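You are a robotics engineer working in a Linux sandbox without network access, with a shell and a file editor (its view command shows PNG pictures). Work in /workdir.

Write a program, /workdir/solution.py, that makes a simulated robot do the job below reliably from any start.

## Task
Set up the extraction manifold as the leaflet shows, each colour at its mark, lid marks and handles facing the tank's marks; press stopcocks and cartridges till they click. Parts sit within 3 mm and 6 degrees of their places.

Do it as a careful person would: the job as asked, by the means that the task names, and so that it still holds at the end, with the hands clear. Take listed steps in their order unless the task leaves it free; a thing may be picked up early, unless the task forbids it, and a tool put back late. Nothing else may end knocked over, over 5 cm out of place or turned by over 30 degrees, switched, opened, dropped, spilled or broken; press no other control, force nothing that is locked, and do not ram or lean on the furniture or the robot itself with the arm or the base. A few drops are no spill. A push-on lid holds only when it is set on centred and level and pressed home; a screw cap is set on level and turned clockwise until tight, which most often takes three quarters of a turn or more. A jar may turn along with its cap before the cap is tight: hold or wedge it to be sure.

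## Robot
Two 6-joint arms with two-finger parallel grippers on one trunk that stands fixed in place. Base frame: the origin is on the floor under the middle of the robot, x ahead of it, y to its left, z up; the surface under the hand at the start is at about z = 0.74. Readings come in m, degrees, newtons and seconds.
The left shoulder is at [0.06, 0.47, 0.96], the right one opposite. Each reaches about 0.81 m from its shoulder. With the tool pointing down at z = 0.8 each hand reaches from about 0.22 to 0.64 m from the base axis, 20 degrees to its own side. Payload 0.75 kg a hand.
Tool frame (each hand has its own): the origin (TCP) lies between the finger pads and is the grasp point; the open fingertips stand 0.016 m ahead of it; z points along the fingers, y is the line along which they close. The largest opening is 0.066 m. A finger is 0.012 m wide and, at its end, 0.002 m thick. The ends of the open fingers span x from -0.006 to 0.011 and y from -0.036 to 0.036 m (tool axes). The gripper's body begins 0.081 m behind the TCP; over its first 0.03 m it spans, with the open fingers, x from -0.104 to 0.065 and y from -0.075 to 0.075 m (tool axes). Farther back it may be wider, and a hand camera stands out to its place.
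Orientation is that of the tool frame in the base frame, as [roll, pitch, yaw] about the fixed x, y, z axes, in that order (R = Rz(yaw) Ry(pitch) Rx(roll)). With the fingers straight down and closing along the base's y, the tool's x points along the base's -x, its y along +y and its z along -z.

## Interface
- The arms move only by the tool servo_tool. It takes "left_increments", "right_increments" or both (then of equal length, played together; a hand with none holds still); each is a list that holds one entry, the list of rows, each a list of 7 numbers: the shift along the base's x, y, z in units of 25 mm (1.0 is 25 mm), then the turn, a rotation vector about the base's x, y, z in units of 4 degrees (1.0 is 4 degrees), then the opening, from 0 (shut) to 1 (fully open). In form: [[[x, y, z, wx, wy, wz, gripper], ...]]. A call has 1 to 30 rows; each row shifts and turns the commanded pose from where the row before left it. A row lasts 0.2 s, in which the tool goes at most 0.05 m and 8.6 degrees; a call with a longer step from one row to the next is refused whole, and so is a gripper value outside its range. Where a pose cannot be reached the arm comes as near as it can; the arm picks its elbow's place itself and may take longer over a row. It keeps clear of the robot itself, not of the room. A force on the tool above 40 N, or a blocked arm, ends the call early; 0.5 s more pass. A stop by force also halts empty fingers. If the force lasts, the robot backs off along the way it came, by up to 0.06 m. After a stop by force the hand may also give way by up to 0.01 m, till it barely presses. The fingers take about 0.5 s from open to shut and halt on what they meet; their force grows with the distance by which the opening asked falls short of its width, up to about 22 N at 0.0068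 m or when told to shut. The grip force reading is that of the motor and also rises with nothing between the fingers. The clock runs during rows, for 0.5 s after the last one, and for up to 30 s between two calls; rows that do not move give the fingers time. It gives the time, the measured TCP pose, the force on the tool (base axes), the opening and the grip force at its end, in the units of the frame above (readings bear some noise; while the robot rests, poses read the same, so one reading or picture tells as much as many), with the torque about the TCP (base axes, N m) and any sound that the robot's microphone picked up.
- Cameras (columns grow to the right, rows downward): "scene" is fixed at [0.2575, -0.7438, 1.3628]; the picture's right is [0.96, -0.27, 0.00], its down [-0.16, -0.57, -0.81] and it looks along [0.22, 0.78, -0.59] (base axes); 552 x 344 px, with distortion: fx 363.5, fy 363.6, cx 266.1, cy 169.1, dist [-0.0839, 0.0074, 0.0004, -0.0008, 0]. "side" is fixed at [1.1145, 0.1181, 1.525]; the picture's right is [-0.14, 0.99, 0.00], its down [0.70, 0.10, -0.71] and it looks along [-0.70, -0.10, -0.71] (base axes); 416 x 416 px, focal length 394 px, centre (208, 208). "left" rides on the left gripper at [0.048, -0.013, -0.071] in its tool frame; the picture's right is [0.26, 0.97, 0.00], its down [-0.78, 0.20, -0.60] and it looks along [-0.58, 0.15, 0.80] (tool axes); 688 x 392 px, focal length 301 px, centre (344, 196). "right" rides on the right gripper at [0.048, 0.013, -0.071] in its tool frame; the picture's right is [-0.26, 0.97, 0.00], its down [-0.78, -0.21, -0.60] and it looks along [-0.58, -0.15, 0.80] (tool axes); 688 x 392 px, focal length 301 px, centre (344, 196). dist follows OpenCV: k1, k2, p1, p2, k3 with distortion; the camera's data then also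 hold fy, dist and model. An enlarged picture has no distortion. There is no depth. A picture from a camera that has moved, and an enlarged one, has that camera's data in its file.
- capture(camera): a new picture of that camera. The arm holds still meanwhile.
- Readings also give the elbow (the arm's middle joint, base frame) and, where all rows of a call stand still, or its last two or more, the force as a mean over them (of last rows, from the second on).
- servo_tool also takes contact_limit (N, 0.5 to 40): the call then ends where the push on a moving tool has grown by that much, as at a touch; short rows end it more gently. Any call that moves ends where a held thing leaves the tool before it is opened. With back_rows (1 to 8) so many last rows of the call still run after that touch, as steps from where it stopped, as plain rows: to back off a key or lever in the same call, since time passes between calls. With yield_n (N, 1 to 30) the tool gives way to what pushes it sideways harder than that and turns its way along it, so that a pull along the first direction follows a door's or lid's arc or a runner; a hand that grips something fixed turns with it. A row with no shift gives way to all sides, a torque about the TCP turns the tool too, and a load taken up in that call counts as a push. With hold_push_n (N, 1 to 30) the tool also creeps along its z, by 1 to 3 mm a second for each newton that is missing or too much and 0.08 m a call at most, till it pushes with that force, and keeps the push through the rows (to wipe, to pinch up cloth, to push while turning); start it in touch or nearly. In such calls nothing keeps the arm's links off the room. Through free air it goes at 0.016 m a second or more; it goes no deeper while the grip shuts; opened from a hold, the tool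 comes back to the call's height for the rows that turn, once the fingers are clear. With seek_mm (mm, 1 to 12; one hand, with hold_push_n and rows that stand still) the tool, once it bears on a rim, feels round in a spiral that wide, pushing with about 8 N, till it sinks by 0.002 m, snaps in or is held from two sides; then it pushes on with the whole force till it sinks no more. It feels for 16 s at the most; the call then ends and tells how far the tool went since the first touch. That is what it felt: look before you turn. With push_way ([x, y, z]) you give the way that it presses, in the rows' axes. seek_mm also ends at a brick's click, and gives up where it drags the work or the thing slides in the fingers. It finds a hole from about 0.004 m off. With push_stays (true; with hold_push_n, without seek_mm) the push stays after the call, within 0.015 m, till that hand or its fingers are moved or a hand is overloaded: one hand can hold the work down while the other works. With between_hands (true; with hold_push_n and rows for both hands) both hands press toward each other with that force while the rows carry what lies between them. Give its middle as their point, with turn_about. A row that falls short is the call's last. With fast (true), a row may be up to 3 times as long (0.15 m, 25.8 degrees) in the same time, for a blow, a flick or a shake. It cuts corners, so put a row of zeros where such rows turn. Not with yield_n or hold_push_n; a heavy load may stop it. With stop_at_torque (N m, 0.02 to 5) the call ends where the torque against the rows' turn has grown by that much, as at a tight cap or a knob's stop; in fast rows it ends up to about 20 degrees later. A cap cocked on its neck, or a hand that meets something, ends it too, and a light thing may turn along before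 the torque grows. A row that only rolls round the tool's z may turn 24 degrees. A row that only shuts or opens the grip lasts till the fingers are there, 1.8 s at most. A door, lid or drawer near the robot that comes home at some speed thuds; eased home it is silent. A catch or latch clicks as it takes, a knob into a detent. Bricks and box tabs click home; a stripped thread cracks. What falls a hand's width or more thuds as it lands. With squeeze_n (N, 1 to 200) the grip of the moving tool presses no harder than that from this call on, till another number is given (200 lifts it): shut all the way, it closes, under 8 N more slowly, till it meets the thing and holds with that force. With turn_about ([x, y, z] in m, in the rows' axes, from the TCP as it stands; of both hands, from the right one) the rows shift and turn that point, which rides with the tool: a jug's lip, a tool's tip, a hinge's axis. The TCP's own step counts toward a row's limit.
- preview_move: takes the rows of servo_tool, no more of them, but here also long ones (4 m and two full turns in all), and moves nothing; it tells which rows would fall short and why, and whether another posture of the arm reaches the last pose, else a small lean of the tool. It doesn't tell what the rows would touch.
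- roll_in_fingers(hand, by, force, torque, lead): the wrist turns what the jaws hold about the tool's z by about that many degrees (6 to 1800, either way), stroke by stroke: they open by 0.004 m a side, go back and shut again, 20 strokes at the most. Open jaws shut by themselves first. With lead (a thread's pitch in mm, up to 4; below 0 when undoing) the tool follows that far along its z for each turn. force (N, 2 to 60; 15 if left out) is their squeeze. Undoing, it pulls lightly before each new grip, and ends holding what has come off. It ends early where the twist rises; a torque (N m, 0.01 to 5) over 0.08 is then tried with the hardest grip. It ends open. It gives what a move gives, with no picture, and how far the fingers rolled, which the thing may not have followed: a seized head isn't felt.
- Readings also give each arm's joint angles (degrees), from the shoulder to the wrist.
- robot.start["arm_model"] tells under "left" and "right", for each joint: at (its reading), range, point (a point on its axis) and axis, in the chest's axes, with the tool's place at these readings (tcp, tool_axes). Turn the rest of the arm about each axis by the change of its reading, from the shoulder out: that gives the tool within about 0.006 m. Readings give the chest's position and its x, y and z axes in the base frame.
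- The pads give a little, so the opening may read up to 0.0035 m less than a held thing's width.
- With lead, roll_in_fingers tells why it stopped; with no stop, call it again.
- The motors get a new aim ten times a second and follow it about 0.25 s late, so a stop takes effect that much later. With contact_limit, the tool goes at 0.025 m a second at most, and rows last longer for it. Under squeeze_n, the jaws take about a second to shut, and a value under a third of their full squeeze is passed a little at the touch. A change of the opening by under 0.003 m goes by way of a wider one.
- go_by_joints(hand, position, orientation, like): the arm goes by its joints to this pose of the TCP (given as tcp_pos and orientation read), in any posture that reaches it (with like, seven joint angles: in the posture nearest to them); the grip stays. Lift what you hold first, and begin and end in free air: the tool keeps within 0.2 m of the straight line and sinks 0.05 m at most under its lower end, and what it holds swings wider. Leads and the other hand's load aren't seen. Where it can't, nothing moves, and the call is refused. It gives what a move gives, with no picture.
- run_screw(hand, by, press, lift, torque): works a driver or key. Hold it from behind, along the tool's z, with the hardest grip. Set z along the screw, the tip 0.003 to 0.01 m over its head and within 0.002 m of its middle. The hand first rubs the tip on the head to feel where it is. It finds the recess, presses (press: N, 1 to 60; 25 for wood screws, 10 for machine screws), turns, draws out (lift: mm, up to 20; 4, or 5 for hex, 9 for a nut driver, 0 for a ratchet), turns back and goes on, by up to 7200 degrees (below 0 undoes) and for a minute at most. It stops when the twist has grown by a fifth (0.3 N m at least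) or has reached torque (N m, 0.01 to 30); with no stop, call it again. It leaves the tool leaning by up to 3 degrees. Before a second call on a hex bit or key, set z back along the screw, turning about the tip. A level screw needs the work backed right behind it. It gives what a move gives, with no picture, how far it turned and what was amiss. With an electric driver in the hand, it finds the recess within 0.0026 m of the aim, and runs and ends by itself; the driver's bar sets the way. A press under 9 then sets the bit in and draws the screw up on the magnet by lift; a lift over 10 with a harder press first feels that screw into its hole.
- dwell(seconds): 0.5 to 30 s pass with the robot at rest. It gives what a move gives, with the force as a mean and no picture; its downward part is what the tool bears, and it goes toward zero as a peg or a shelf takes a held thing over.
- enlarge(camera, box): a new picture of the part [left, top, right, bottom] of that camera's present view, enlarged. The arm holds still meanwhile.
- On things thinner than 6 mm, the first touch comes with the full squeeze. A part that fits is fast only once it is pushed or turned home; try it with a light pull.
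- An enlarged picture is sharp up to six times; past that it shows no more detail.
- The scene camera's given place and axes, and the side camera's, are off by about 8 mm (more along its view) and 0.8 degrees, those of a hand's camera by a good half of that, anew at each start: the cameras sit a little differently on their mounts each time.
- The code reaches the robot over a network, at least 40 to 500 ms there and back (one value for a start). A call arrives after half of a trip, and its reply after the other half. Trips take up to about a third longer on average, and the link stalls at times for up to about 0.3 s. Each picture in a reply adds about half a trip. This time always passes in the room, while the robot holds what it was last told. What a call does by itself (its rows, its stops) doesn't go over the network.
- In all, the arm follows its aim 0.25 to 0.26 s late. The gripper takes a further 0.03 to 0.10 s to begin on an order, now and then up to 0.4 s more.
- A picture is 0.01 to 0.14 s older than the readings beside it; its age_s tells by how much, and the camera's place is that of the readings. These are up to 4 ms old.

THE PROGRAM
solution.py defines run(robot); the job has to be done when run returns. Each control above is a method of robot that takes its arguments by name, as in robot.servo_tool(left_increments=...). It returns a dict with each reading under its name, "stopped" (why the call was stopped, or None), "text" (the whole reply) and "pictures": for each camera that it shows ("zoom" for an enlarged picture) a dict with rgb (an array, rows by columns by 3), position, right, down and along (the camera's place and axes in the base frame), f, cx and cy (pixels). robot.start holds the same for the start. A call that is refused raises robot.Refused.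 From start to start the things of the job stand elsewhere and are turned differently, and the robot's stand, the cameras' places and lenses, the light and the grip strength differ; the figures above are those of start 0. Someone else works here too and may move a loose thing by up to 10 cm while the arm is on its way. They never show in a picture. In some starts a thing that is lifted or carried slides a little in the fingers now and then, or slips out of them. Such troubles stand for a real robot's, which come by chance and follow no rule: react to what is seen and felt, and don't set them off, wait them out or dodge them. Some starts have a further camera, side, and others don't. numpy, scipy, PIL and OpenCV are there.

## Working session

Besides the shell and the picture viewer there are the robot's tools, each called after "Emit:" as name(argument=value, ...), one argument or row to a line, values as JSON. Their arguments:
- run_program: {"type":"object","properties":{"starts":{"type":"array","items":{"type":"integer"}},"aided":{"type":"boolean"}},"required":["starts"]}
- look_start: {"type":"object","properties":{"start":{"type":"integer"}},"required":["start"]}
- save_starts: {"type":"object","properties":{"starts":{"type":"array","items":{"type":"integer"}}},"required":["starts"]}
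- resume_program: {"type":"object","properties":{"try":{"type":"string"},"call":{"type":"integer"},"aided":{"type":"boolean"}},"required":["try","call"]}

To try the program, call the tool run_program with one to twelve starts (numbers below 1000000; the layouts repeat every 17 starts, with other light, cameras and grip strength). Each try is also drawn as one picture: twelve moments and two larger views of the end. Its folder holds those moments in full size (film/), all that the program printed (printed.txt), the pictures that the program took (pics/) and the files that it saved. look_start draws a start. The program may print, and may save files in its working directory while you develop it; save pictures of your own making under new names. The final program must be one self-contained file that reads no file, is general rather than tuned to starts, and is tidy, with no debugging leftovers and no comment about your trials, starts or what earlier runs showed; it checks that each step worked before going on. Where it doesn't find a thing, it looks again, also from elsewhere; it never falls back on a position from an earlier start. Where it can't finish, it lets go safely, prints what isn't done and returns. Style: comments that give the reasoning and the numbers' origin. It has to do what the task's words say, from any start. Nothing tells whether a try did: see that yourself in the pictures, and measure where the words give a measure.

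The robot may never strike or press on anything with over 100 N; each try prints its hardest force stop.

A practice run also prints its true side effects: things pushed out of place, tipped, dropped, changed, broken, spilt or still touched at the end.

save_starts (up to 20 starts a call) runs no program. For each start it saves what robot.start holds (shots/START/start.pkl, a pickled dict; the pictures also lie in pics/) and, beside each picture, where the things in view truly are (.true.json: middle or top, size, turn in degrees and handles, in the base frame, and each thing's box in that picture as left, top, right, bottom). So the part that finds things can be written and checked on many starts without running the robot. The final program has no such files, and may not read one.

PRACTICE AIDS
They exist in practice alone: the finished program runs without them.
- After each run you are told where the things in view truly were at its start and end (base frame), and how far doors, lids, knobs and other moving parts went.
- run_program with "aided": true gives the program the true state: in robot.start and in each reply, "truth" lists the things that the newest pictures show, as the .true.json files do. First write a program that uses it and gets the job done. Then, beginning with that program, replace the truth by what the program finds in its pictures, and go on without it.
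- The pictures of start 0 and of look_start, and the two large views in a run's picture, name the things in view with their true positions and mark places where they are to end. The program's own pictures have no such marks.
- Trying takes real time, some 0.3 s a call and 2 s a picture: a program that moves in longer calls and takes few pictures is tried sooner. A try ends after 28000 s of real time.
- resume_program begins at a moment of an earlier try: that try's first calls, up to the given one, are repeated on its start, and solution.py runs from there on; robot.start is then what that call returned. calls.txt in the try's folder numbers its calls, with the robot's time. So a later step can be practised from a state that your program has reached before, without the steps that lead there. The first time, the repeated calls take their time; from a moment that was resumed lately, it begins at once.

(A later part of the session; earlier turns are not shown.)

```bash
cd /workdir; cat src/k_steps.py src/l_fit.py src/m_job.py
```

```text
# ------------------------------------------------------------------------------------------
# Taking, passing on and letting go.
# ------------------------------------------------------------------------------------------

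EMPTY = 4 * MM  # shut fingers that read less than this hold none of the parts


def held_prior(arm):
    """How well a held part's pose is known: the pads centre it, but it may slide and swing between them."""
    frame = np.kron(np.eye(2), arm.hand[:3, :3])
    return frame @ np.diag(np.r_[np.array([3, 1, 3]) * MM, np.array([4, 10, 4]) * DEG] ** -2.0) @ frame.T


class Handler:
    def __init__(self, cell, finder):
        self.cell, self.finder = cell, finder

    def sight(self, arm, part):
        """A close look at the part; tells whether it was about as thought."""
        before = part.pose @ shift(*part.shape.middle)
        if not (self.sight_held if self.cell.holder(part) else self.sight_lying)(arm, part):
            raise Trouble(f"the {part.name} is not where it was thought to be")
        distance, angle = apart(before, part.pose @ shift(*part.shape.middle))
        return distance < 9 * MM and angle < 10 * DEG

    def sight_lying(self, arm, part):
        cell = self.cell
        view = cell.view(arm, part.corners, 15 * MM)
        fit = cell.fit(view, part, 15 * MM)
        if part.light and (fit.merit < 0.72 or fit.colour_evidence < 0):
            other = self.finder.try_rests(view, part, view.project(carry(part.pose, part.tint))[0], part.corners[:, 2].min())
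            fit = other if other.merit > SPOTTED and other.evidence > fit.evidence + 5 else fit
        if fit.sound and (part.light or fit.count > 30):
            cell.place(part, fit.pose)
        else:
            cell.lose(part)
        return not part.lost

    def sight_held(self, arm, part):
        """See, with either arm's camera, how the part sits in the fingers."""
        cell, holder = self.cell, self.cell.holder(part)
        if holder.gap < EMPTY:
            raise Trouble(f"the {part.name} has slipped out")
        view = cell.view(arm, part.corners, 15 * MM)
        reach, prior = (8 * MM, held_prior(arm)) if arm is holder else (15 * MM, belief(6, 6, 6, 6))
        cell.reconsider([view], part, reach, prior)
        fit = cell.fit(view, part, reach, prior)
        if fit.sound:
            cell.place(part, fit.pose)
        return fit.sound

    def close_on(self, arm, part, grasp):
        """Grip the part; does not, and says so, if a close look shows that the grasp needs planning anew."""
        try:
            return self.reach_for(arm, part, grasp)
        except Trouble:
            if not part.lost:
                part.grasps, part.far_grasps = part.grasps.shunning(grasp), part.far_grasps.shunning(grasp)
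            raise

    def reach_for(self, arm, part, grasp):
        pose, width = grasp.poses[0], grasp.widths[0]
        arm.opening = part.opening(width)
        self.cell.go(arm, arm.joints_for(part.pose @ pose @ shift(z=-APPROACH)))
        covered = self.cell.lid.seated and part in self.cell.manifold()
        if not self.sight(arm, self.cell.lid if covered else part):
            return False
        target, hand = part.pose @ pose, Hand.at(arm.opening)
        # In a tight spot, the room is shared out between the part and what stands beside it.
        fingers = carry(target, hand.points[hand.points[:, 2] > -APPROACH])
        room = Cell.room(fingers, 0, self.cell.obstacles([part]), bench=False, most=part.spare)
        arm.opening = min(arm.opening, width + max(part.spare + room, 7 * MM))
        arm.settle(target @ shift(z=-15 * MM - width / 4), 1.5 * MM, loose=target[:3, 2])
        arm.glide(target, 8 * MM)
        self.take_hold(arm, part, target, width)
        return True

    @staticmethod
    def take_hold(arm, part, target, width):
        arm.settle(target, 1.2 * MM, tries=3)
        arm.grip(0)
        if arm.gap < max(EMPTY, width / 2):
            part.plugged = False
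            raise Trouble(f"the fingers missed the {part.name}")
        off_centre = (inverse(arm.hand) @ target)[1, 3]
        arm.load, arm.in_hand = part, shift(y=-off_centre) @ inverse(arm.hand) @ part.pose

    def pick(self, arm, part, grasp):
        other = self.cell.other(arm)
        self.cell.park(other)
        self.finder.scan(other)
        if part.lost or not self.close_on(arm, part, grasp):
            return False
        if part.lift and not part.plugged:
            part.handled = True
            arm.glide(shift(z=part.lift) @ arm.hand)
        return True

    def hand_over(self, part, plan):
        cell, giver, taker = self.cell, plan.arm, self.cell.other(plan.arm)
        offer = giver.joints_for(plan.site @ plan.grasp.poses[0])
        if cell.room_along(giver, offer[None])[0] < 0.9 * ROOMY:
            cell.park(taker)
        cell.go(giver, offer)
        if not self.close_on(taker, part, plan.next_grasp):
            return False
        self.let_go(giver)
        self.withdraw(giver)
        cell.park(giver)
        return True

    def lay_down(self, arm, site):
        part, hand = arm.load, site @ inverse(arm.in_hand)
        self.cell.park(self.cell.other(arm))
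        self.cell.go(arm, arm.joints_for(shift(z=part.lift) @ hand))
        arm.settle(shift(z=12 * MM) @ hand, 2 * MM)
        arm.glide(hand, 6 * MM, free=False)
        self.let_go(arm)
        self.withdraw(arm)
        self.sight(arm, part)

    def slide_tank(self, plan):
        """Drag the tank to the plan's site. The soft arm trails, so it is aimed beyond by what is still missing.
        Its waist alone is too soft to start the tank, so that is kept sliding to and fro along the arm."""
        cell, arm, tank = self.cell, plan.arm, self.cell.tank
        if not self.pick(arm, tank, plan.grasp):
            return
        arm.load, goal, beyond = None, plan.site @ inverse(arm.in_hand), np.zeros(6)
        sways = np.outer([1, 1, -1, -1] * 2 + [0], 6 * MM * unit((goal - arm.linkage.base)[:3, 3] * [1, 1, 0]))
        for _ in range(6):
            arm.glide(nudged(goal, beyond), 6 * MM, free=False)
            arm.send(shift(*sways.T) @ arm.aim)
            missing = step_between(arm.hand, goal)
            beyond += missing * [0.7, 0.7, 0.7, 0, 0, 0.35]
            if np.linalg.norm(missing[:2]) < 3 * MM or np.isnan(arm.linkage.posture(nudged(goal, beyond))).any():
                break
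        arm.glide(arm.hand, free=False)
        arm.grip(WIDE_OPEN)
        cell.place(tank, arm.hand @ arm.in_hand)
        cell.place(tank, tank.resting()[0])
        self.withdraw(arm)
        self.sight(arm, cell.lid if cell.lid.seated else tank)

    def let_go(self, arm):
        """Open wider than for taking where there is room, as the soft arm sways when it sets off."""
        part, arm.load = arm.load, None
        if part.plugged:
            part.pose = part.home
        obstacles = self.cell.obstacles([part], self.cell.other(arm))
        for extra in (13, 9, 5, 1):
            opening = part.opening(arm.gap + extra * MM)
            if Cell.room(carry(arm.hand, Hand.at(opening).points), Hand.at(opening).radii, obstacles) > EASY_ROOM:
                break
        arm.grip(opening)

    def withdraw(self, arm):
        """Back out by the roomiest of the straight ways between backward and upward."""
        ways = []
        for share, length in itertools.product(np.linspace(0, 1, 5), (APPROACH, APPROACH / 2)):
            way = unit(share * UP - (1 - share) * arm.hand[:3, 2] + 1e-3)
            with contextlib.suppress(Trouble):
                path = arm.straight_path(shift(*way * length) @ arm.hand, 9 * MM)
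                room = self.cell.room_along(arm, path)
                ways.append((3 * room.min() + room.mean() + 0.1 * length, path))
        if ways:
            arm.follow(max(ways, key=lambda way: way[0])[1])

    def get_clear(self):
        """After trouble: note what has been lost from the fingers, and back both hands into the open."""
        cell = self.cell
        for arm in sorted(cell.arms, key=lambda arm: bool(arm.load)):
            arm.grip(0 if arm.load else min(arm.gap + 10 * MM * (arm.opening == 0), WIDE_OPEN))
            if arm.load and arm.load.plugged:
                self.let_go(arm)
            if arm.load and arm.gap < EMPTY:
                cell.lose(arm.load)
                arm.load.pose, arm.load = None, None
                arm.grip(10 * MM)
            for _ in range(3):
                if cell.room_along(arm, arm.joints[None])[0] < ROOMY / 2:
                    self.withdraw(arm)


# ------------------------------------------------------------------------------------------
# Measuring with both hands' cameras where a part is from its seat. Each picture shows the part
# and what it goes into, so the errors of the arms' readings drop out.
# ------------------------------------------------------------------------------------------

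class Gauge:
    def __init__(self, cell, arm, part, seat):
        self.cell, self.arm, self.watcher, self.part, self.seat = cell, arm, cell.other(arm), part, seat
        self.guides = [part.base] + [part.stopcock] * (part.stopcock not in (None, part))

    def at(self, height):
        return self.part.base.pose @ shift(z=height) @ self.seat

    def offsets(self):
        """How far each point of the part's foot is from its place when seated."""
        return carry(self.part.pose, self.part.foot) - carry(self.at(0), self.part.foot)

    def height(self):
        return self.offsets()[:, 2].max()

    def spin(self):
        return step_between(self.at(0), self.part.pose)[5]

    def priors(self):
        """Unknown are the steps, about the part's foot, of the part, of the manifold and of the watcher's camera."""
        return [held_prior(self.arm) if self.arm.load is self.part else belief(4, 6, 4, 8),
                belief(10, 2, 0.3, 3), belief(4, 2, 0.3, 0.6)]

    def pooled(self, fits):
        """The normal equations for the unknown steps from fits, each given with its view and thing."""
        information, pull = block_diag(*self.priors()), np.zeros(18)
        for view, thing, fit in fits:
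            shares = [thing is self.part, thing is not self.part, -(view.arm is self.watcher)]
            rates = np.kron(shares, step_rates(self.part.pose[:3, 3], fit.pose[:3, 3]))
            step, trust = fit.verdict(0.15 * MM)
            information += rates.T @ trust @ rates
            pull += rates.T @ trust @ (step_between(thing.pose, fit.pose) + step)
        return information, pull

    def measure(self, reach=6 * MM):
        """Look, and correct the poses of the part and the manifold; tells whether the part was seen."""
        cell, part, priors = self.cell, self.part, self.priors()
        zone = np.r_[part.corners, carry(part.base.pose, part.surroundings)]
        views = [cell.view(looker, zone, reach + 6 * MM) for looker in (self.arm, self.watcher)]
        if not part.plugged and (reach > 8 * MM or not part.light):
            cell.reconsider(views, part, reach, belief(6, 6, 6, 6))
        unknown, thought = (part, cell.tank, views[1]), (part.pose, cell.tank.resting()[0], views[1].pose)
        for slack, loose in ((reach, belief(6, 4, 4, 8)), (2 * MM, belief(2, 2, 2, 4)), (0, belief(0.5, 0.5, 1, 2))):
            fits = []
            for view, thing in itertools.product(views, [part] + self.guides):
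                watched = view.arm is self.watcher
                prior = loose + (belief(99, 99, 0.6, 3) if thing is not part else priors[0] * (not watched))
                fit = cell.fit(view, thing, slack * (1 + 0.5 * watched), prior)
                fits += [(view, thing, fit)] * bool(fit.sound)
            information, pull = self.pooled(fits)
            foot = shift(*part.pose[:3, 3])
            pull += np.concatenate([prior @ step_between(foot, first @ inverse(now.pose) @ foot)
                                    for prior, first, now in zip(priors, thought, unknown)])
            poses = [nudged(foot, step) @ inverse(foot) @ now.pose
                     for step, now in zip(np.linalg.solve(information, pull).reshape(3, 6), unknown)]
            cell.place(cell.tank, poses[1])
            cell.place(part, poses[0], alone=True)
            views[1].pose = poses[2]
        seen = [thing for _, thing, _ in fits]
        if not any(guide in seen for guide in self.guides):
            cell.lose(part.base)
            raise Trouble(f"the {part.base.name} is not where it was")
        return part in seen

    def foreseen(self, arm):
        """The fits that a picture from where the arm stands should give."""
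        view, fits = self.cell.view_of(arm, arm.wide), []
        for thing in [self.part] + self.guides:
            outline = Outline(self.cell.screen(view, thing), thing.shape, thing.pose)
            rates = 4 * outline.rates(thing.pose[:3, 3])  # enlarged, edges are good to a quarter of a pixel
            fits.append((view, thing, Fit(thing.pose, outline, np.ones(len(rates)), rates.T @ rates)))
        return fits

    def ranked(self, vantages):
        """The watcher's joint angles, best first: little error to expect, and many plain edges about the seat."""
        own, part, choices = self.foreseen(self.arm), self.part, []
        foot = part.pose[:3, 3]
        across = np.vstack([np.kron([1, -1, 0], step_rates(foot, point)[:2]) for point in carry(part.pose, part.foot)])
        for joints, cost in vantages:
            with self.watcher.supposing(joints):
                fits = self.foreseen(self.watcher)
            information, _ = self.pooled([entry for entry in own + fits if entry[2].count > 20])
            cost += 3 * np.log(np.trace(across @ np.linalg.solve(information, across.T)))
            for outline in (fit.outline for _, _, fit in fits):
                near = np.linalg.norm(outline.points - foot, axis=1) < part.shape.half[0] + 35 * MM
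                cost -= 2 * np.log(3 + np.sum(near * np.where(outline.either_way, 0.4, 1)))
            choices.append((cost, joints))
        return [joints for _, joints in sorted(choices, key=lambda choice: choice[0])]


# ------------------------------------------------------------------------------------------
# Setting a part into its seat. The holes leave about a millimetre, and the arm lands no better
# than that. A part that lands on a rim is lifted and set down again: rubbing it in would drag
# the tank along.
# ------------------------------------------------------------------------------------------

# Where to aim, in the base's frame, after each miss: a measurement may be a millimetre or two off.
NUDGES = 1.4 * MM * np.array([(0, 0), (0, 1), (0, -1), (0, 0), (1, 0), (-1, 0),
                              (0, 0), (1, 1), (-1, -1), (0, 0), (-1, 1), (1, -1)])


class Fitter(Gauge):
    def __init__(self, handler, planner, arm):
        seat = planner.seat_for(arm, arm.load)[0]
        self.handler, self.planner, self.drop = handler, planner, seat[2, 3] - arm.load.seat[2, 3]
        super().__init__(handler.cell, arm, arm.load, shift(z=-self.drop) @ seat)

    def hand_at(self, height):
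        return self.at(height) @ inverse(self.arm.in_hand)

    def approach(self):
        """The watcher makes sure of the base; then the part is brought over it."""
        cell, arm, part = self.cell, self.arm, self.part
        self.watcher.opening = WIDE_OPEN
        cell.park(self.watcher)
        self.handler.finder.scan(self.watcher)
        if part.base.lost:
            raise Trouble("the tank is not where it was")
        part.offered = True
        cell.go(arm, arm.joints_for(self.hand_at(part.hover)))
        self.post_watcher()
        if arm.gap < EMPTY or not self.measure(15 * MM) or np.isinf(part.seating(inverse(arm.in_hand))):
            raise Trouble(f"the {part.name} has slipped in the fingers")

    def post_watcher(self):
        cell, arm, part = self.cell, self.arm, self.part
        hands = np.array([self.hand_at(height) for height in (part.catches[0] + 3 * MM, part.hover, self.drop)])
        self.watcher.opening = WIDE_OPEN
        with arm.supposing(arm.joints_for(hands[0])):
            vantages = self.ranked(itertools.islice(self.planner.vantages(self.watcher, part), 120))
        for joints in vantages[:20]:
            with self.watcher.supposing(joints):
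                room = cell.room(carry(hands, Hand.at(arm.gap).points), 7 * MM, cell.obstacles(cell.known(), self.watcher))
            with contextlib.suppress(Trouble):
                if room.min() > ROOMY / 2:
                    return cell.go(self.watcher, joints)

    def poise(self, height, tolerance, aside=(0, 0)):
        points = carry(self.arm.in_hand, np.r_[self.part.foot, 40 * MM * np.eye(3)])
        self.arm.settle(shift(*aside) @ self.hand_at(height), tolerance, points, UP, tries=6)

    def enter(self, catch, first):
        """Bring the part's edge past the rim that it meets at this height."""
        arm, part = self.arm, self.part
        depth, downhill = max(catch - part.plunge, self.drop - 1 * MM), np.zeros(2)
        for peck, nudge in enumerate(NUDGES if part.light else NUDGES / 2):  # long edges are measured better
            aside = downhill + part.base.pose[:2, :2] @ nudge
            if peck or first:
                if not nudge.any():
                    self.poise(catch + 4 * MM, 1.5 * MM)
                    self.measure()
                self.poise(catch + 3 * MM, 0.9 * MM, aside)
            arm.glide(shift(*aside) @ self.hand_at(depth), 5 * MM, free=False)
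            if not part.light:
                # A long part swings in the fingers, so the hand does not feel it catch; its caught end stays high.
                self.measure()
                downhill = np.clip(downhill / 2 + part.pose[:2, 2] * 0.4 * MM / DEG, -2 * MM, 2 * MM)
            if self.height() < max((catch + depth) / 2, catch - 3.5 * MM) or arm.gap < EMPTY:
                return
        raise Trouble(f"the {part.name} does not go in")

    def insert(self):
        """Put the part in and let go; tells whether it was felt to go in."""
        self.approach()
        for catch in self.part.catches[self.part.catches > self.drop + 3 * MM]:
            self.enter(catch, catch == self.part.catches[0])
        self.arm.glide(self.hand_at(self.drop - 1 * MM), 5 * MM, free=False)
        felt = self.arm.gap > EMPTY
        self.handler.let_go(self.arm)
        return felt and self.part.light

    def fit_in(self):
        part = self.part
        felt = self.insert()
        self.cell.place(part, part.home, alone=True)
        self.handler.withdraw(self.arm)
        if not self.measure(8 * MM) and not felt:
            self.cell.lose(part)
            raise Trouble(f"the {part.name} is not in its place")
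        self.check()
        play = np.zeros(2) if part.light else np.clip(self.offsets().mean(0)[:2], -2 * MM, 2 * MM)
        # The rack's holes are counted from the tank's first mark, whichever way round it went in.
        part.pose, part.seated = shift(*play) @ part.base.pose @ part.seat @ turn(2, self.spin()), True

    def check(self):
        """Once past its rims, a part has less play than the 3 mm allowed."""
        if self.height() > min(0.6 * self.part.catches.min(), 8 * MM) or np.abs(self.offsets()[:, :2]).max() > 8 * MM:
            raise Trouble(f"the {self.part.name} does not sit right")


class Plugger(Fitter):
    """For stopcocks and cartridges. A pull or side push of 1.5 N undoes a stopcock's click, and then it may turn."""

    def __init__(self, handler, planner, arm):
        super().__init__(handler, planner, arm)
        self.missing = self.cell.missing_clicks  # clicks that other parts lack are not this one's concern

    @property
    def clicked(self):
        return self.cell.missing_clicks <= self.missing

    def press(self):
        """Press harder and harder till it clicks: a stopcock does by 7 N, a cartridge by 11 N."""
        cell, arm, part = self.cell, self.arm, self.part
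        touching, tip = arm.joints, part.pose[:3, 3]
        for force in (2, 4, 7, 11, 16):
            arm.bear_down(force, tip, touching)
            if cell.missing_clicks < 0 and (part is part.stopcock or force >= 11):
                break
        if part.plugged:  # then it has clicked by now, though a sound between two calls goes unheard
            arm.clicks += cell.missing_clicks - min(cell.missing_clicks, self.missing)
        arm.clicks += min(cell.missing_clicks + 1, 0)
        if force > 2:  # the hand would spring down as it opens
            arm.bear_down(2.5, tip, arm.joints)

    def line_up(self, nudge):
        part, height = self.part, self.part.catches[0] + 5 * MM
        self.poise(height + 2 * MM, 2 * MM)
        self.measure()
        self.poise(height, 1.6 * MM)
        for _ in range(3):
            aside = np.r_[part.base.pose[:2, :2] @ nudge, 0]
            self.arm.ease_onto(self.arm.in_hand[:3, 3], self.at(height)[:3, 3] + aside)
            if self.arm.gap < EMPTY or not self.measure(4 * MM):
                raise Trouble(f"the {part.name} has slipped in the fingers")
            if np.linalg.norm((self.offsets().mean(0) - aside)[:2]) < 0.9 * MM:
                break

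    def sight_stopcock(self):
        """See how the stopcock's handle stands and, after a pop, whether the stopcock is still in its socket."""
        stopcock = self.part.stopcock
        gauge = Gauge(self.cell, self.arm, stopcock, stopcock.seat)
        seen = gauge.measure()
        if self.cell.missing_clicks > 0 and not self.part.plugged and not (seen and gauge.height() < PLUG * MM):
            stopcock.plugged, stopcock.seated, stopcock.lost = False, False, not seen
            raise Trouble(f"the {stopcock.name} has come out")
        stopcock.pose = stopcock.home

    def plug(self):
        cell, part = self.cell, self.part
        for nudge in NUDGES[:7]:
            self.line_up(nudge)
            if cell.missing_clicks > 0 and part.stopcock.seated:
                self.sight_stopcock()
            self.missing = cell.missing_clicks - 1
            self.arm.lower(self.height() + 1 * MM)
            self.press()
            if (self.measure() or self.clicked) and self.height() < (4.5 if self.clicked else 2.5) * MM:
                part.plugged, self.missing = True, min(self.missing, cell.missing_clicks)
                return
            self.guides = self.guides[:1]  # the stopcock might come up with the cartridge
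        raise Trouble(f"the {part.name} does not go in")

    def insert(self):
        arm, part = self.arm, self.part
        if part.plugged:
            self.post_watcher()
            self.press()
        else:
            self.approach()
            self.plug()
        for corrections in range(6):
            grasp, width = inverse(part.base.pose) @ self.hand_at(0), arm.gap
            self.handler.let_go(arm)
            self.sight_stopcock()
            # A cartridge spins freely in its stopcock, so only the stopcock itself can be turned right. Of the
            # 6 degrees allowed, some are kept for the error of the measurement and for what the cartridge does.
            askew = part.spin * (part is part.stopcock)
            if self.clicked and abs(askew) < (2.5 + 0.2 * corrections) * DEG or corrections == 5:
                return True
            self.handler.take_hold(arm, part, part.base.pose @ grasp, width)
            arm.glide(self.at(-1 * MM) @ turn(2, -askew) @ inverse(self.at(0)) @ arm.hand, free=False)
            self.press()

    def check(self):
        if not self.clicked:
            self.part.plugged = self.height() < PLUG * MM
            raise Trouble(f"the {self.part.name} has popped")


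# ------------------------------------------------------------------------------------------
# The job.
# ------------------------------------------------------------------------------------------

class Job:
    def __init__(self, robot):
        self.cell = cell = Cell(robot)
        self.finder, self.planner = Finder(cell), Planner(cell)
        self.handler = Handler(cell, self.finder)
        self.steps = [[cell.rack], cell.tubes, [cell.lid], cell.stopcocks, cell.cartridges]  # as on the leaflet
        self.slides = []  # the poses from which the tank has been slid

    def advance(self, part):
        """Take the part one move nearer to its seat."""
        cell, handler = self.cell, self.handler
        plan = self.planner.plan(part)
        if not plan < Plan():
            self.make_way(part)
        elif plan.arm.load is not part:
            handler.pick(plan.arm, part, plan.grasp)
        elif plan.next_grasp:
            handler.hand_over(part, plan)
        elif plan.site is not None:
            handler.lay_down(plan.arm, plan.site)
        else:
            (Plugger if part.stopcock else Fitter)(handler, self.planner, plan.arm).fit_in()
        if cell.holder(part) and not part.plugged:
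            handler.sight_held(cell.holder(part), part)

    def make_way(self, part):
        cell, plan = self.cell, Plan()
        loose = not (part.plugged or cell.holder(part))
        if loose and len(self.slides) < 4:
            plan = self.planner.making_way(part, (self.slides + [cell.tank.pose])[0])
        if not plan < Plan():
            part.lost = loose  # it may lie otherwise than it seemed to
            raise Trouble(f"there is no way to take the {part.name} to its place")
        self.slides.append(cell.tank.pose)
        self.handler.slide_tank(plan)

    def put_aside(self, part):
        plan = self.planner.stopover(part)
        if not plan < Plan():
            raise Trouble(f"there is no room to lay the {part.name} down")
        self.handler.lay_down(plan.arm, plan.site)

    def install(self, part):
        """Take the part to its seat; one that is plugged already is gripped, pressed and turned right again."""
        part.seated, troubles = False, 0
        for _ in range(16):
            try:
                self.finder.search([part, part.base])
                if part.lost or part.base.lost or part not in self.due():
                    break
                self.advance(part)
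            except Trouble as trouble:
                print(f"{part.name}: {trouble}")
                troubles += 1
                self.recover(part, give_up=troubles % 3 == 0)
            if part.seated or troubles >= (4 if part.plugged else 6):
                break
        if not part.seated:
            self.recover(part, give_up=True)
            part.seated = part.plugged

    def recover(self, part, give_up):
        for _ in range(3):
            with contextlib.suppress(Trouble):
                self.handler.get_clear()
                holder = self.cell.holder(part)
                if holder:
                    seen = any(self.handler.sight_held(arm, part) for arm in (holder, self.cell.other(holder)))
                    if give_up or not seen:
                        self.put_aside(part)
                return

    def due(self):
        """The parts still missing from the first step that is not done."""
        return next(filter(None, ([part for part in step if not part.seated] for step in self.steps)), [])

    def assemble(self):
        cell, tries = self.cell, collections.Counter()
        self.finder.survey()
        unsure = list(cell.cartridges)
        while self.due() or (unsure and cell.missing_clicks > 0):
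            # A pop does not tell where it came from: then the cartridges are pressed again, one after the other.
            part = min(self.due(), key=tries.__getitem__) if self.due() else unsure.pop()
            if tries[part] == 3:
                return
            tries[part] += 1
            self.install(part)
            if part.seated and part.stopcock and abs(part.stopcock.spin) > 4.5 * DEG:
                self.install(part.stopcock)

    def stand_back(self):
        for arm in self.cell.arms * 2:
            with contextlib.suppress(Trouble):
                if arm.load:
                    self.recover(arm.load, give_up=True)
                self.cell.park(arm)


def run(robot):
    job = Job(robot)
    try:
        job.assemble()
    except (Trouble, robot.Refused) as trouble:
        print(f"Stopped: {trouble}")
    job.stand_back()
    undone = [f"the {part.name} is not in its place" for step in job.steps for part in step if not part.seated]
    undone += ["a stopcock or cartridge has not clicked"] * (job.cell.missing_clicks > 0)
    undone += [f"the {part.name}'s handle is askew" for part in job.cell.stopcocks
               if part.seated and abs(part.spin) > 6 * DEG]
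    print("Not done: " + "; ".join(undone) if undone else "The manifold is set up.")
```

```bash
cd /workdir; cat src/g_cell.py; cat dev/r7.py
```

```text
# ------------------------------------------------------------------------------------------
# The work cell: what is where, looking at it, and moving through it without touching anything.
# ------------------------------------------------------------------------------------------

ROOMY = 20 * MM  # more room than this is not told apart
FOUND = 0.5      # the merit from which a fit is believed


class Thing:
    def __init__(self, name, shape, plate=None, flat=False):
        self.name, self.shape = name, shape
        self.plate = plate  # the level oblong by which a large thing is first spotted
        self.flat = flat    # known to stand flat on the bench
        self.pose = None
        self.lost = True    # not seen yet, or no longer seen at that pose
        self.overlooked = 0   # in so many whole searches; each makes the next one less strict
        self.handled = False  # has been lifted, and so may have fallen
        self.offered = False  # has been taken to its seat
        self.plugged = False  # stands with its tip in its socket, clicked or not
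        self.seated = False

    @property
    def middle(self):
        return carry(self.pose, self.shape.middle)

    @property
    def corners(self):
        return carry(self.pose, self.shape.corners)

    @property
    def prior(self):
        """How well its pose, when no hand holds it, is known before a new look."""
        return belief(15, 2, 0.2, 6) if self.flat or (self.seated and self.plate) else belief(10, 3, 6, 8)

    def resting(self):
        """Its pose if it stood level, and how sure that is: others may stand on a board or half on it."""
        level = shift(*self.pose[:2, 3], BENCH + (0 if self.flat else 4 * MM)) @ turn(2, heading(self.pose[:3, 0]))
        return level, belief(1e3, 0.3, 0.1, 1e3) if self.flat else belief(1e3, 6, 10, 1e3)


class Cell:
    def __init__(self, robot):
        self.arms = self.left, self.right = Arm(robot, "left"), Arm(robot, "right")
        self.tank = Tank()
        self.rack, self.lid = Rack(self.tank), Lid(self.tank)
        self.boards = [Thing(name, shape, shape.solids[0], flat=True) for name, shape in
                       (("tube board", tube_board_shape()), ("cartridge board", cartridge_board_shape()))]
        self.leaflet = Thing("leaflet", leaflet_shape(), LEAFLET_FOOT, flat=True)
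        self.tubes = [Tube(colour, self.rack) for colour in COLOURS]
        self.stopcocks = [Stopcock(colour, self.lid) for colour in COLOURS]
        self.cartridges = [Cartridge(stopcock) for stopcock in self.stopcocks]
        self.large = [self.tank, self.lid, self.rack] + self.boards + [self.leaflet]
        self.small = self.tubes + self.stopcocks + self.cartridges
        self.bench = None  # the least and the most x and y of its top
        self.random = np.random.default_rng(0)

    def other(self, arm):
        return self.left if arm is self.right else self.right

    def holder(self, thing):
        return next((arm for arm in self.arms if arm.load is thing), None)

    def known(self, but=()):
        return [thing for thing in self.large + self.small if thing.pose is not None and thing not in but]

    def manifold(self):
        return [self.tank] + [part for part in self.known() if part.seated or part.plugged]

    def place(self, thing, pose, alone=False):
        """Note a new pose of the thing; what is assembled with it goes along."""
        if thing.pose is not None and thing in self.manifold() and not alone:
            change = pose @ inverse(thing.pose)
            for other in self.manifold():
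                other.pose, other.lost = change @ other.pose, False
        thing.pose, thing.lost = pose, False
        arm = self.holder(thing)
        if arm:
            arm.in_hand = inverse(arm.hand) @ pose

    @contextlib.contextmanager
    def supposing(self, thing, pose):
        """Think for a while of the thing as lying at this pose."""
        holder, poses = self.holder(thing), {other: other.pose for other in self.known()}
        if holder:
            holder.load = None
        self.place(thing, pose)
        try:
            yield
        finally:
            for other in poses:
                other.pose = poses[other]
            if holder:
                holder.load = thing

    def lose(self, thing):
        for other in self.manifold() if thing in self.manifold() else [thing]:
            other.lost = True

    @property
    def missing_clicks(self):
        return sum(part.seated for part in self.stopcocks + self.cartridges) - self.left.clicks - self.right.clicks

    # ---- keeping clear ----

    def obstacles(self, but=(), arm=None):
        """(shape, pose) of all known things but some, and of an arm."""
        found = [(thing.shape, thing.pose) for thing in self.known(but)] + [(TRUNK, np.eye(4))]
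        if arm:
            found += [(Hand.at(arm.gap).body, arm.hand), (FOREARM_SHAPE, arm.linkage.base @ links(arm.joints)[1])]
        return found

    @staticmethod
    def room(points, radii, obstacles, bench=True, most=ROOMY):
        """For each set of balls (sets by points by 3), the least distance to the obstacles and the bench."""
        flat = points.reshape(-1, 3)
        far = most + np.max(radii)
        distances = np.minimum(flat[:, 2] - BENCH if bench else far, np.full(len(flat), far))
        x, y, z = np.ascontiguousarray(flat.T)
        low, high = np.array([x.min(), y.min(), z.min()]), np.array([x.max(), y.max(), z.max()])
        for shape, pose in obstacles:
            middle, half = carry(pose, shape.middle), np.abs(pose[:3, :3]) @ shape.half + far
            if (middle - half < high).all() and (middle + half > low).all():
                near = np.flatnonzero(np.abs(z - middle[2]) < half[2])
                near = near[(np.abs(x[near] - middle[0]) < half[0]) & (np.abs(y[near] - middle[1]) < half[1])]
                distances[near] = np.minimum(distances[near], shape.distances(carry(inverse(pose), flat[near]), far))
        return np.minimum((distances.reshape(points.shape[:-1]) - radii).min(-1), most)

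    def room_along(self, arm, path):
        """The room that the arm and its load have at each of these joint angles."""
        obstacles = self.obstacles([arm.load], self.other(arm))
        hand, hands = Hand.at(max(arm.gap, arm.opening)), arm.linkage.hand(path)
        points, radii = hand.points[::2], hand.radii[::2]
        if arm.load:
            skin = carry(arm.in_hand, arm.load.shape.skin)
            points, radii = np.r_[points, skin], np.r_[radii, np.zeros(len(skin))]
        forearm = carry(arm.linkage.base @ links(path)[1], np.outer(np.linspace(0, FOREARM, 12), UP))
        return np.minimum(self.room(carry(hands, points), radii, obstacles), self.room(forearm, 40 * MM, obstacles))

    def go(self, arm, goal):
        """Move to the joint angles: directly, by a raised way, or by a detour."""
        start = arm.joints
        ends = self.room_along(arm, np.array([start, goal]))

        def passable(corners):
            path = np.vstack([arm.joint_line(a, b, 0.5) for a, b in zip(corners, corners[1:])])
            rows = np.arange(len(path))
            # Where an end is tight, the room may grow gradually from there.
            needed = np.minimum(np.minimum(ends[0] + 2 * MM * rows, ends[1] + 2 * MM * rows[::-1]), ROOMY) - 4 * MM
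            return all((self.room_along(arm, path[k::3]) > needed[k::3]).all() for k in range(min(3, len(path))))

        def ways():
            if arm.load:  # should it slip out, it is to fall on the bench, not far, and the right way up
                yield from (arm.carrying_way(goal, rise * MM) for rise in (0, 30, 60, 100, 150))
            yield []
            raised = np.array([0, -1, 0, 0, 0.6, 0]) * DEG
            for a, b in sorted(itertools.product((0, 7, 15, 28), repeat=2), key=sum)[1:]:
                yield [start + a * raised] * (a > 0) + [goal + b * raised] * (b > 0)
            for k in range(80):
                spread = np.array([8, 10, 15, 15, 15, 15]) * DEG * (1 + k / 40)
                yield [end + 18 * raised + self.random.normal(0, spread) for end in (start, goal)]

        for vias in ways():
            corners = [start] + [np.clip(via, *JOINT_RANGE * 0.96) for via in vias] + [goal]
            if passable(corners):
                arm.follow(np.vstack([arm.joint_line(a, b) for a, b in zip(corners, corners[1:])]))
                return
        raise Trouble(f"no free way for the {arm.side} arm")

    def park(self, arm):
        """Out to the arm's own side, high, fingers down, unless it is about there."""
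        if arm.hand[1, 3] * arm.mirror > -0.3 or arm.hand[2, 3] < 1.04:
            self.go(arm, np.array([20 * arm.mirror, -25, 105, 0, 90, -20 * arm.mirror]) * DEG)

    # ---- looking ----

    def view(self, arm, points=None, margin=0.0):
        """A picture enlarged to the points with a margin (m) round them, or else the whole picture."""
        box = None
        if points is not None:
            whole = View(arm.wide, arm.linkage.camera(arm.joints))
            pixels, depth = whole.project(points)
            border = (margin * whole.focal / depth)[:, None]
            low, high = np.clip([(pixels - border).min(0), (pixels + border).max(0)], 0, whole.size)
            size = whole.size * np.clip(((high - low) / whole.size).max(), 1 / 6, 1)  # sharp up to six times
            if size[0] < 0.9 * whole.size[0]:
                corner = np.clip((low + high - size) / 2, 0, whole.size - size - 0.01)
                box = np.r_[corner, corner + size]
        return self.view_of(arm, arm.picture(box))

    def view_of(self, arm, picture):
        view = View(picture, arm.linkage.camera(arm.joints), arm.gains)
        other = self.other(arm)
        view.arm, view.joints = arm, arm.joints
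        view.hands = view.screens = [(Hand.at(arm.gap).screen, arm.hand), (Hand.at(other.gap).body, other.hand)]
        return view

    def screen(self, view, thing=None, pose=None):
        """Let all else that may stand before the thing hide it in the view; with a pose, as if it stood there."""
        mates = self.manifold() if pose is not None and thing in self.manifold() else []
        view.screens = view.hands + [(t.shape, pose @ inverse(thing.pose) @ t.pose if t in mates else t.pose)
                                     for t in self.known([thing]) if t in mates or not t.lost]
        return view

    def fit(self, view, thing, reach, prior=None, pose=None):
        """Fit the thing in the view, within reach of the pose or else of where it is thought to be."""
        self.screen(view, thing)
        prior, pose = thing.prior if prior is None else prior, thing.pose if pose is None else pose
        if not reach:
            return refine(view, thing.shape, pose, prior, 0.8 * MM)
        guess = slide(view, thing.shape, pose, reach, max(1 * MM, reach / 20), level=False)[0]
        guesses = [guess] + [pose] * bool(apart(guess, pose)[0] > 2 * MM)
        fit = max((refine(view, thing.shape, guess, prior, 3 * MM, pose) for guess in guesses), key=lambda f: f.merit)
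        return refine(view, thing.shape, fit.pose, prior, 1.5 * MM, pose)

    def reconsider(self, views, part, reach, prior):
        """A fit only finds small changes. Take the part to have swung or drooped in the fingers where that
        explains the views clearly better, or to be turned about its axis where its handle shows so."""
        def fits_at(pose):
            return [self.fit(view, part, reach, prior, pose) for view in views]

        def take_best(poses, evidence):
            best = 3 + sum(max(evidence(fit), 0) for fit in fits_at(part.pose))
            for pose in poses:
                total = sum(evidence(fit) for fit in fits_at(pose) if fit.sound)
                if total > best:
                    best = total
                    self.place(part, pose, alone=True)

        holder = self.holder(part)
        if holder and min(fit.support for fit in fits_at(part.pose)) < 0.75:
            pads = shift(*inverse(holder.in_hand)[:3, 3])
            take_best([holder.hand @ turn(1, swing * DEG) @ holder.in_hand for swing in (15, -15, 30, -30, 50, -50)]
                      + [part.pose @ pads @ turn(1, droop * DEG) @ inverse(pads) for droop in part.droops],
                      lambda fit: fit.evidence)
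        if part.doubtful_spins:
            take_best([part.pose @ turn(2, spin * DEG) for spin in part.doubtful_spins], lambda fit: fit.colour_evidence)


# replay calibration: r7.py runs...
from p1 import *
for run in sys.argv[1:]:
    S=pickle.load(open(f'/workdir/runs/{run}/shots.pkl','rb')); r=R(); r.start=pickle.load(open('/workdir/shots/0/start.pkl','rb')); c=Cell(r); A={a.side:a for a in c.arms}
    for s,(lens,gains,q) in S['arms'].items(): A[s].linkage.lens=lens; A[s].gains=white_balance([p for t,_,p in S['shots'] if t==s]); A[s].joints=q
    Finder(c).calibrate_on([(A[s],q,p) for s,q,p in S['shots']]); o=[]
    for t in c.large:
        T=S['truth'].get(t.name); o.append(t.name[:4]+(' LOST' if t.lost else ' ?' if T is None else ' %.0f'%(np.linalg.norm(t.middle-T['centre'])/MM)))
    print(run,*o,[round(np.linalg.norm(a.linkage.errors[12:15])/MM,1) for a in c.arms],flush=True)
```

```bash
cd /workdir; cat src/j_parts.py src/c_models.py
```

```text
# ------------------------------------------------------------------------------------------
# The parts: where each belongs, how it may lie about, and how it may be held.
# ------------------------------------------------------------------------------------------

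class Part(Thing):
    """A thing to be set into its base. Heights are counted up from its seat there, in mm as given."""
    light = False   # goes easily from hand to hand
    round = False   # any turn about its axis will do
    stopcock = None  # of a part that is pressed till it clicks: itself, or the one that it goes into
    spare = 5 * MM  # how far the open fingers stand off it
    lift = 40 * MM  # raises it clear of where it was
    plunge = 7 * MM  # how far it is aimed below a rim, to find out whether it passes
    spins = (0,)    # the turns (degrees) in which it sits right
    rests = [np.eye(4)]  # the poses in which it may lie on the bench
    droops = (4, -4, 8, -8, 15, -15)  # how far (degrees) it may have tipped lengthwise since it was last seen
    doubtful_spins = ()  # by how much it may be turned otherwise than it was seen to be
    drops = (0,)    # heights from which it may be let slide down, where the fingers cannot follow

    def __init__(self, name, shape, grasps, base=None, seat=(0, 0), catches=(0,), hover=45, **more):
        """catches: the heights at which some edge of it must pass a rim; hover: where it is clear of all."""
        super().__init__(name, shape, **more)
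        self.base, self.catches, self.hover = base, np.array(catches) * MM, hover * MM
        spins = np.arange(AROUND) * 360 / AROUND if self.round else self.spins
        drop, spin = [v.ravel() for v in np.meshgrid(self.drops, spins, indexing="ij")]
        self.seat = shift(seat[0] * MM, 0, seat[1] * MM)
        self.seats = shift(z=drop * MM) @ self.seat @ turn(2, spin * DEG)
        self.seat_costs = (drop / 14) ** 2
        # How it may come to rest if it falls at its seat: in it, on a rim, or with one end on a rim.
        self.snags = [self.seat @ shift(z=height) for height in np.r_[0, self.catches]]
        self.snags += [self.seat @ shift(z=catch / 2) @ turn(1, end * np.arcsin(catch / 2 / shape.half[0]))
                       for catch in self.catches for end in (-1, 1) if not self.light]
        self.foot = shape.corners[shape.corners[:, 2] < 1 * MM]
        if base:  # the stretch of the base's plate that is to be in view when the part goes in
            self.surroundings = base.plate.corners.clip(*(self.seat[:3, 3] + [[-1], [1]] * np.r_[shape.half[0] + 0.02, 1, 1]))
        self.grasps, self.far_grasps = self.by_pads(grasps), grasps[:0]

    def by_pads(self, grasps):
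        """The grasps, with those ruled out in which more of the hand than its pads would touch the part."""
        room = np.zeros(len(grasps.costs))
        for width in np.unique(grasps.widths):
            some = grasps.widths == width
            points = carry(grasps.poses[some], Hand.at(width + 3 * MM).points[::2])
            room[some] = Cell.room(points, 0, [(self.shape, np.eye(4))], bench=False, most=1 * MM)
        return grasps.plus(np.where(room < 0.5 * MM, np.inf, 0))

    @property
    def spin(self):
        """How far it is turned from the tank's marks."""
        return heading((inverse(self.base.pose) @ self.pose)[:3, 0])

    @property
    def home(self):
        """Its pose when seated, turned as it is now."""
        return self.base.pose @ self.seat @ turn(2, self.spin)

    def opening(self, width):
        return min(width + 2 * self.spare, WIDE_OPEN)

    def seating(self, grasps):
        """What it costs to seat it with these grasps, apart from reach and room."""
        return strain(angle_between(grasps[..., :3, 2], -UP) / DEG, 0, 110)


class Tank(Part):
    """It is only ever slid aside."""
    lift = 0.0

    def __init__(self):
        # The open fingers clear it by only 3 mm a side, so they best come steeply, by the shortest way along it.
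        grasps = [round_grasps(x, TANK_RIM - 7, 60, [lean], abs(x) / 200 + (lean / 45) ** 2, around=(0, 180))
                  for x in (-105, -90, -45, 0, 45, 90) for lean in range(0, 80, 10)]
        shape = tank_shape()
        super().__init__("tank", shape, Grasps.joined(grasps), plate=shape.solids[0], flat=True)


class Rack(Part):
    spare, lift, spins, drops = 2.5 * MM, 100 * MM, (0, 180), (0, 6, 12, 18, 25)

    def __init__(self, tank):
        # By one post, closing along the rack: held across, it would swing down between the pads.
        grasps = [round_grasps(x, POST_TOP - down, 12, range(0, 70, 10), abs(skew) / 60, around=(90 + skew, 270 + skew))
                  for x in span(2 * POST_X) for skew in range(-20, 30, 10) for down in (8, 13, 18)]
        shape, rim = rack_shape(), TANK_RIM - TANK_FLOOR
        super().__init__("rack", shape, Grasps.joined(grasps), tank, (0, TANK_FLOOR), (rim, rim - 15, rim - 47),
                         rim + 25, plate=shape.solids[2])

    def seating(self, grasps):
        """With only the end of its post between the pads, it droops more and more."""
        return super().seating(grasps) + 4 * strain(POST_TOP - grasps[..., 2, 3] / MM, 22, 7)


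class Lid(Part):
    lift, plunge = 70 * MM, 10 * MM  # its legs' ends are rounded

    def __init__(self, tank):
        # Best across its middle: held by a port, it droops by some degrees.
        shape, grasps = lid_shape(), [round_grasps(0, LID_TOP - 3, 60, range(0, 70, 10), around=(0, 180))]
        grasps += [round_grasps(x, PORT_TOP - 3.5, 11.5, range(0, 70, 10), 1.2, deep=1) for x in (-20, 20)]
        # Should it fall on its back or its side, it is taken from below or by an edge, and passed to the other hand.
        grasps += [round_grasps(x, LID_UNDERSIDE + 3, 60, range(120, 190, 10), around=(0, 180)) for x in (-20, 20)]
        edge = round_grasps(0, 22, 10, range(0, 70, 15), around=(0, 180))
        grasps += [Grasps(shift(x * MM, 0, (LID_TOP - 5) * MM) @ turn(0, side * DEG) @ edge.poses, edge.widths, 1.0)
                   for x in (-25, 25) for side in (-90, 90)]
        super().__init__("lid", shape, Grasps.joined(grasps), tank, (0, TANK_RIM - LID_UNDERSIDE), (22,),
                         plate=shape.solids[0])


class SmallPart(Part):
    light, droops = True, ()
    lying = ()  # the tilts and rolls (degrees) in which it comes to rest, and in how many headings to try each
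    waists = ()  # where it may be held: height and width (mm), the least and most lean (degrees), and a cost

    def __init__(self, kind, colour, shape, base, height, catches, hover=45):
        grasps = self.grasps_every(360 // AROUND, 4)
        super().__init__(f"{COLOURS[colour]} {kind}", shape, grasps, base, (SEATS[colour], height), catches, hover)
        self.colour, self.far_grasps = colour, self.grasps_every(5, 1.5).plus(0.4)
        self.tint = [solid for solid in shape.solids if solid.paint == colour][-1].corners.mean(0)
        rests = [turn(2, 2 * np.pi * k / count) @ turn(0, tilt * DEG) @ turn(2, roll * DEG)
                 for tilt, roll, count in self.lying for k in range(count)]
        self.rests = [shift(z=-carry(rest, shape.corners)[:, 2].min()) @ rest for rest in rests]

    def grasps_every(self, degrees, deep):
        """At the edge of an arm's reach the fingers come slantwise, which takes finer steps and a shallower grip."""
        return Grasps.joined([round_grasps(0, height, width, range(least, most + 1, degrees), cost, deep,
                                           range(0, 360, degrees)) for height, width, least, most, cost in self.waists])


class Tube(SmallPart):
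    round, spare, lift, drops = True, 3.5 * MM, 90 * MM, (0, 6, 12, 18, 25, 32)
    lying = (0, 0, 1), (90, 0, 18)
    waists = (75, 16, 0, 90, 0), (75, 16, 7, 60, 0), (50, 16, 45, 120, 0)

    def __init__(self, colour, rack):
        super().__init__("tube", colour, tube_shape(colour), rack, RACK_FLOOR,
                         (RACK_DECK - RACK_FLOOR, 18 - RACK_FLOOR), hover=115)

    def seating(self, grasps):
        """A camera that looks straight down the tube sees nothing of its band."""
        return super().seating(grasps) + strain(np.linalg.norm(carry(grasps, LENS)[..., :2], axis=-1), 20 * MM, -1 * MM)


class Stopcock(SmallPart):
    lying = (124, 0, 18), (90, 0, 18), (41, 0, 18), (90, 90, 18), (90, -90, 18), (90, 180, 12), (180, 0, 12), (0, 0, 12)
    doubtful_spins = range(30, 360, 30)  # its handle may have been hidden
    waists = (26, 12, 0, 120, 0), (11, 13, 60, 180, 0)

    def __init__(self, colour, lid):
        super().__init__("stopcock", colour, stopcock_shape(colour), lid, PORT_TOP - PLUG, (PLUG,))
        self.stopcock = self


class Cartridge(SmallPart):
    round = True
    lying = (88, 0, 48), (0, 0, 1), (180, 0, 1)
    waists = (22, 16, 45, 135, 0), (52, 16, 45, 135, 0.5)

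    def __init__(self, stopcock):
        super().__init__("cartridge", stopcock.colour, cartridge_shape(stopcock.colour), stopcock.base,
                         PORT_TOP + STOPCOCK_TOP - 2 * PLUG, (PLUG,))
        self.stopcock = stopcock


# ------------------------------------------------------------------------------------------
# The things. Sizes are in mm, measured on the parts by fitting outlines to close-up pictures.
# Each frame has z up from the foot, x along the row of four, and the marks on the -y side.
# ------------------------------------------------------------------------------------------

BENCH = 0.74
SEATS = {RED: -60, YELLOW: -20, GREEN: 20, BLUE: 60}  # marks 1 to 4 along the tank, rack and lid
BOARD_TOP = 8
TANK_FLOOR, TANK_RIM = 16, 110
POST_X, POST_TOP, RACK_FLOOR, RACK_DECK = 94, 90, 4, 50
LID_UNDERSIDE, LID_TOP, PORT_TOP = 22.8, 32.8, 41.3
TUBE_TOP, STOPCOCK_TOP, CARTRIDGE_TOP = 82, 29, 73
TIP, PLUG = 7, 6.7  # the length of the tips of stopcocks and cartridges, and how deep they plug in


def tank_shape():
    marks = [box(colour, span(22, x), span(12.7, -42.7), (8.1, 8.2)) for colour, x in SEATS.items()]
    glass = [box(PLAIN, span(236), span(5, side * 27.5), (8, TANK_RIM)) for side in (-1, 1)]
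    glass += [box(PLAIN, span(5, side * 115.5), span(60), (8, TANK_RIM)) for side in (-1, 1)]
    gauge = [Round(PLAIN, span(21), 21, frame=shift(140 * MM, 0, 72 * MM) @ turn(0, 90 * DEG)),
             box(PLAIN, (118, 149), (-9, 27), (26, 52))]
    base = [box(CHARCOAL, span(254.5), span(109.5), (0.8, 8)), box(WHITE, span(170), span(16.5, -42.7), (8, 8.1))]
    return Shape(base + marks + gauge, glass, glazed=box(PLAIN, span(235), span(60), (8, TANK_RIM)))


def rack_shape():
    plates = [box(WHITE, span(222.4), span(46), zs) for zs in ((0, RACK_FLOOR), (15, 18), (46.5, RACK_DECK))]
    posts = [Round(WHITE, (RACK_DECK, POST_TOP), 6, at=(side * POST_X, 0)) for side in (-1, 1)]
    holes = [Round(PLAIN, (RACK_DECK, RACK_DECK + 0.1), 8.6, at=(x, 0), rims=(1,)) for x in SEATS.values()]
    return Shape(plates + posts + holes)


def lid_shape():
    marks = [box(colour, span(21.5, x), span(10.3, -21), (LID_TOP, LID_TOP + 0.1)) for colour, x in SEATS.items()]
    ports = [Round(DARK, (LID_TOP, PORT_TOP), 5.9, at=(x, 0)) for x in SEATS.values()]
    legs = [Round(DARK, (4, LID_UNDERSIDE), 3.9, at=at, rims=()) for at in itertools.product(span(216), span(40))]
    underneath = box(PLAIN, span(222), span(46), (0, LID_UNDERSIDE))
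    return Shape([box(WHITE, span(235), span(59), (LID_UNDERSIDE, LID_TOP))] + marks + ports + legs, [underneath])


def tube_shape(colour):
    bore = Round(PLAIN, (76, 76.05), 8.1, rims=())  # the lip and the band's inside give too many dull edges
    return Shape([Round(GLASS, (0, 60), 8, rims=(0,)), Round(colour, (60, 76), 8.1), bore], [Round(PLAIN, (76, TUBE_TOP), 8)])


def tip_solids():
    return [Round(WHITE, (0, 0.6), 1.5, 2.1, rims=(0,)), Round(WHITE, (0.6, TIP), 2.1, rims=())]


def stopcock_shape(colour):
    hub = Round(colour, (4.5, 10.3), 3.85, frame=shift(z=14 * MM) @ turn(0, 90 * DEG), rims=())
    handle = box(colour, span(15.6), (-13.8, -10.3), span(5.2, 14))
    socket = Round(SLATE, (26.3, 26.35), 2.45, rims=(1,), sunk=4.5)
    return Shape(tip_solids() + [Round(WHITE, (TIP, 20.5), 6.5), Round(WHITE, (20.5, STOPCOCK_TOP), 6), socket, hub, handle])


def cartridge_shape(colour):
    return Shape(tip_solids() + [
        Round(WHITE, (TIP, 11), 4, 8, rims=(0,)), Round(WHITE, (11, 49), 8, rims=(0,)), Round(colour, (49, 65), 8.1),
        Round(WHITE, (65, 71), 8, rims=()), Round(WHITE, (71, CARTRIDGE_TOP), 10)])


CUPS = (-78, -26, 26, 78)


def tube_board_shape():
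    plate = [box(GREY, span(260), span(250), (7.7, BOARD_TOP)), box(WHITE, span(90), span(13, -117), (8, 8.1))]
    return Shape(plate + [Round(SLATE, (8, 29), 12, at=(x, -75)) for x in CUPS],
                 [box(PLAIN, span(260), span(250), (0, 8))] + [Round(PLAIN, (29, 32), 12, at=(x, -75)) for x in CUPS])


def cartridge_board_shape():
    plate = [box(GREY, span(220), span(170), (7.7, BOARD_TOP)), box(WHITE, span(90), span(14, -77), (8, 8.1))]
    stands = [(x, y, radius, top) for x in CUPS for y, radius, top in ((50, 12, 35), (-35, 6, 18))]
    rims = [Round(PLAIN, (top, top + 3), radius, at=(x, y)) for x, y, radius, top in stands]
    return Shape(plate + [Round(SLATE, (8, top), radius, at=(x, y)) for x, y, radius, top in stands],
                 [box(PLAIN, span(220), span(170), (0, 8))] + rims)


def leaflet_shape():
    """A sheet that leans back on its easel, taken as one wedge."""
    return Shape([Block(WHITE, [(x, y, z) for x in span(420) for y, z in ((-96, 0), (90, 265), (96, 0), (96, 265))])])


LEAFLET_FOOT = box(WHITE, span(420), (-96, -56), (0, 1))  # the sheet's lowest strip, as if it lay flat

# The beam that carries the arms, their feet on it, and the mast behind them.
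TRUNK = Shape([box(DARK, (-200, 175), span(1200), (0, 835)), box(DARK, (-200, -40), span(100), (835, 1600))]
              + [Round(DARK, (835, 1000), 95, at=(60, y)) for y in span(940)])
FOREARM_SHAPE = Shape([Round(DARK, (-30, 330), 40)])

# A hand's frame has the tool's axes and its origin midway between the very ends of the fingers.
FINGERTIPS = shift(3 * MM, 0, 16 * MM)
LENS = np.array([45, 0, -87]) * MM  # about where its camera is
# Cuts through a finger: z, its extent in x, and how far its inner and outer face lie beyond the gap.
FINGER_CUTS = [(0, (-5, 5), (0, 1.6)), (-22, (-12.1, 9.6), (1.9, 11)), (-45, (-19.5, 14.4), (4.3, 19.5)),
               (-64, (-26, 20), (5.5, 23)), (-97, (-30, 24), (4, 24))]


def finger_solids(gap, pieces):
    return [Block(DARK, [(cut[1][i], side * (gap / MM / 2 + cut[2][j]), cut[0])
                         for i in (0, 1) for j in (0, 1) for cut in (back, front)])
            for front, back in zip(FINGER_CUTS, FINGER_CUTS[1:pieces + 1]) for side in (-1, 1)]


class Hand:
    """A gripper at one opening: as a body, as what hides things from its own camera, and as points."""

    def __init__(self, gap):
        fingers = finger_solids(gap, 4)
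        knuckles = shift(13 * MM, 0, -66 * MM) @ turn(0, 90 * DEG)
        bulges = [Round(DARK, span(20, side * (gap / MM / 2 + 15.7)), 11.5, frame=knuckles) for side in (-1, 1)]
        rail, motor = box(DARK, (-28, 20), span(150), (-127, -97)), box(DARK, span(64), span(56), (-215, -127))
        housing = box(DARK, (-108, -28), span(50), (-162, -112))
        camera = box(DARK, (20, 63), span(48), (-107, -81))
        self.body = Shape(fingers + bulges + [rail, motor, housing, camera])
        self.screen = Shape(fingers + bulges + [rail])
        # Points stand sparser away from the tips, and each then stands for a ball of half that spacing.
        spacings = [2.5, 2.5, 5, 5] + [8] * 6 + [14] * 4
        skins = [solid.skin(spacing * MM) for solid, spacing in zip(self.body.solids, spacings)]
        self.points = np.concatenate(skins)
        self.radii = np.interp(-self.points[:, 2], [0.015, 0.045, 0.1], [0, 1 * MM, 7 * MM])

    @staticmethod
    @functools.lru_cache(None)
    def _of(millimetres):
        return Hand(millimetres * MM)

    @staticmethod
    def at(gap):
        return Hand._of(max(0, round(gap / MM)))
```

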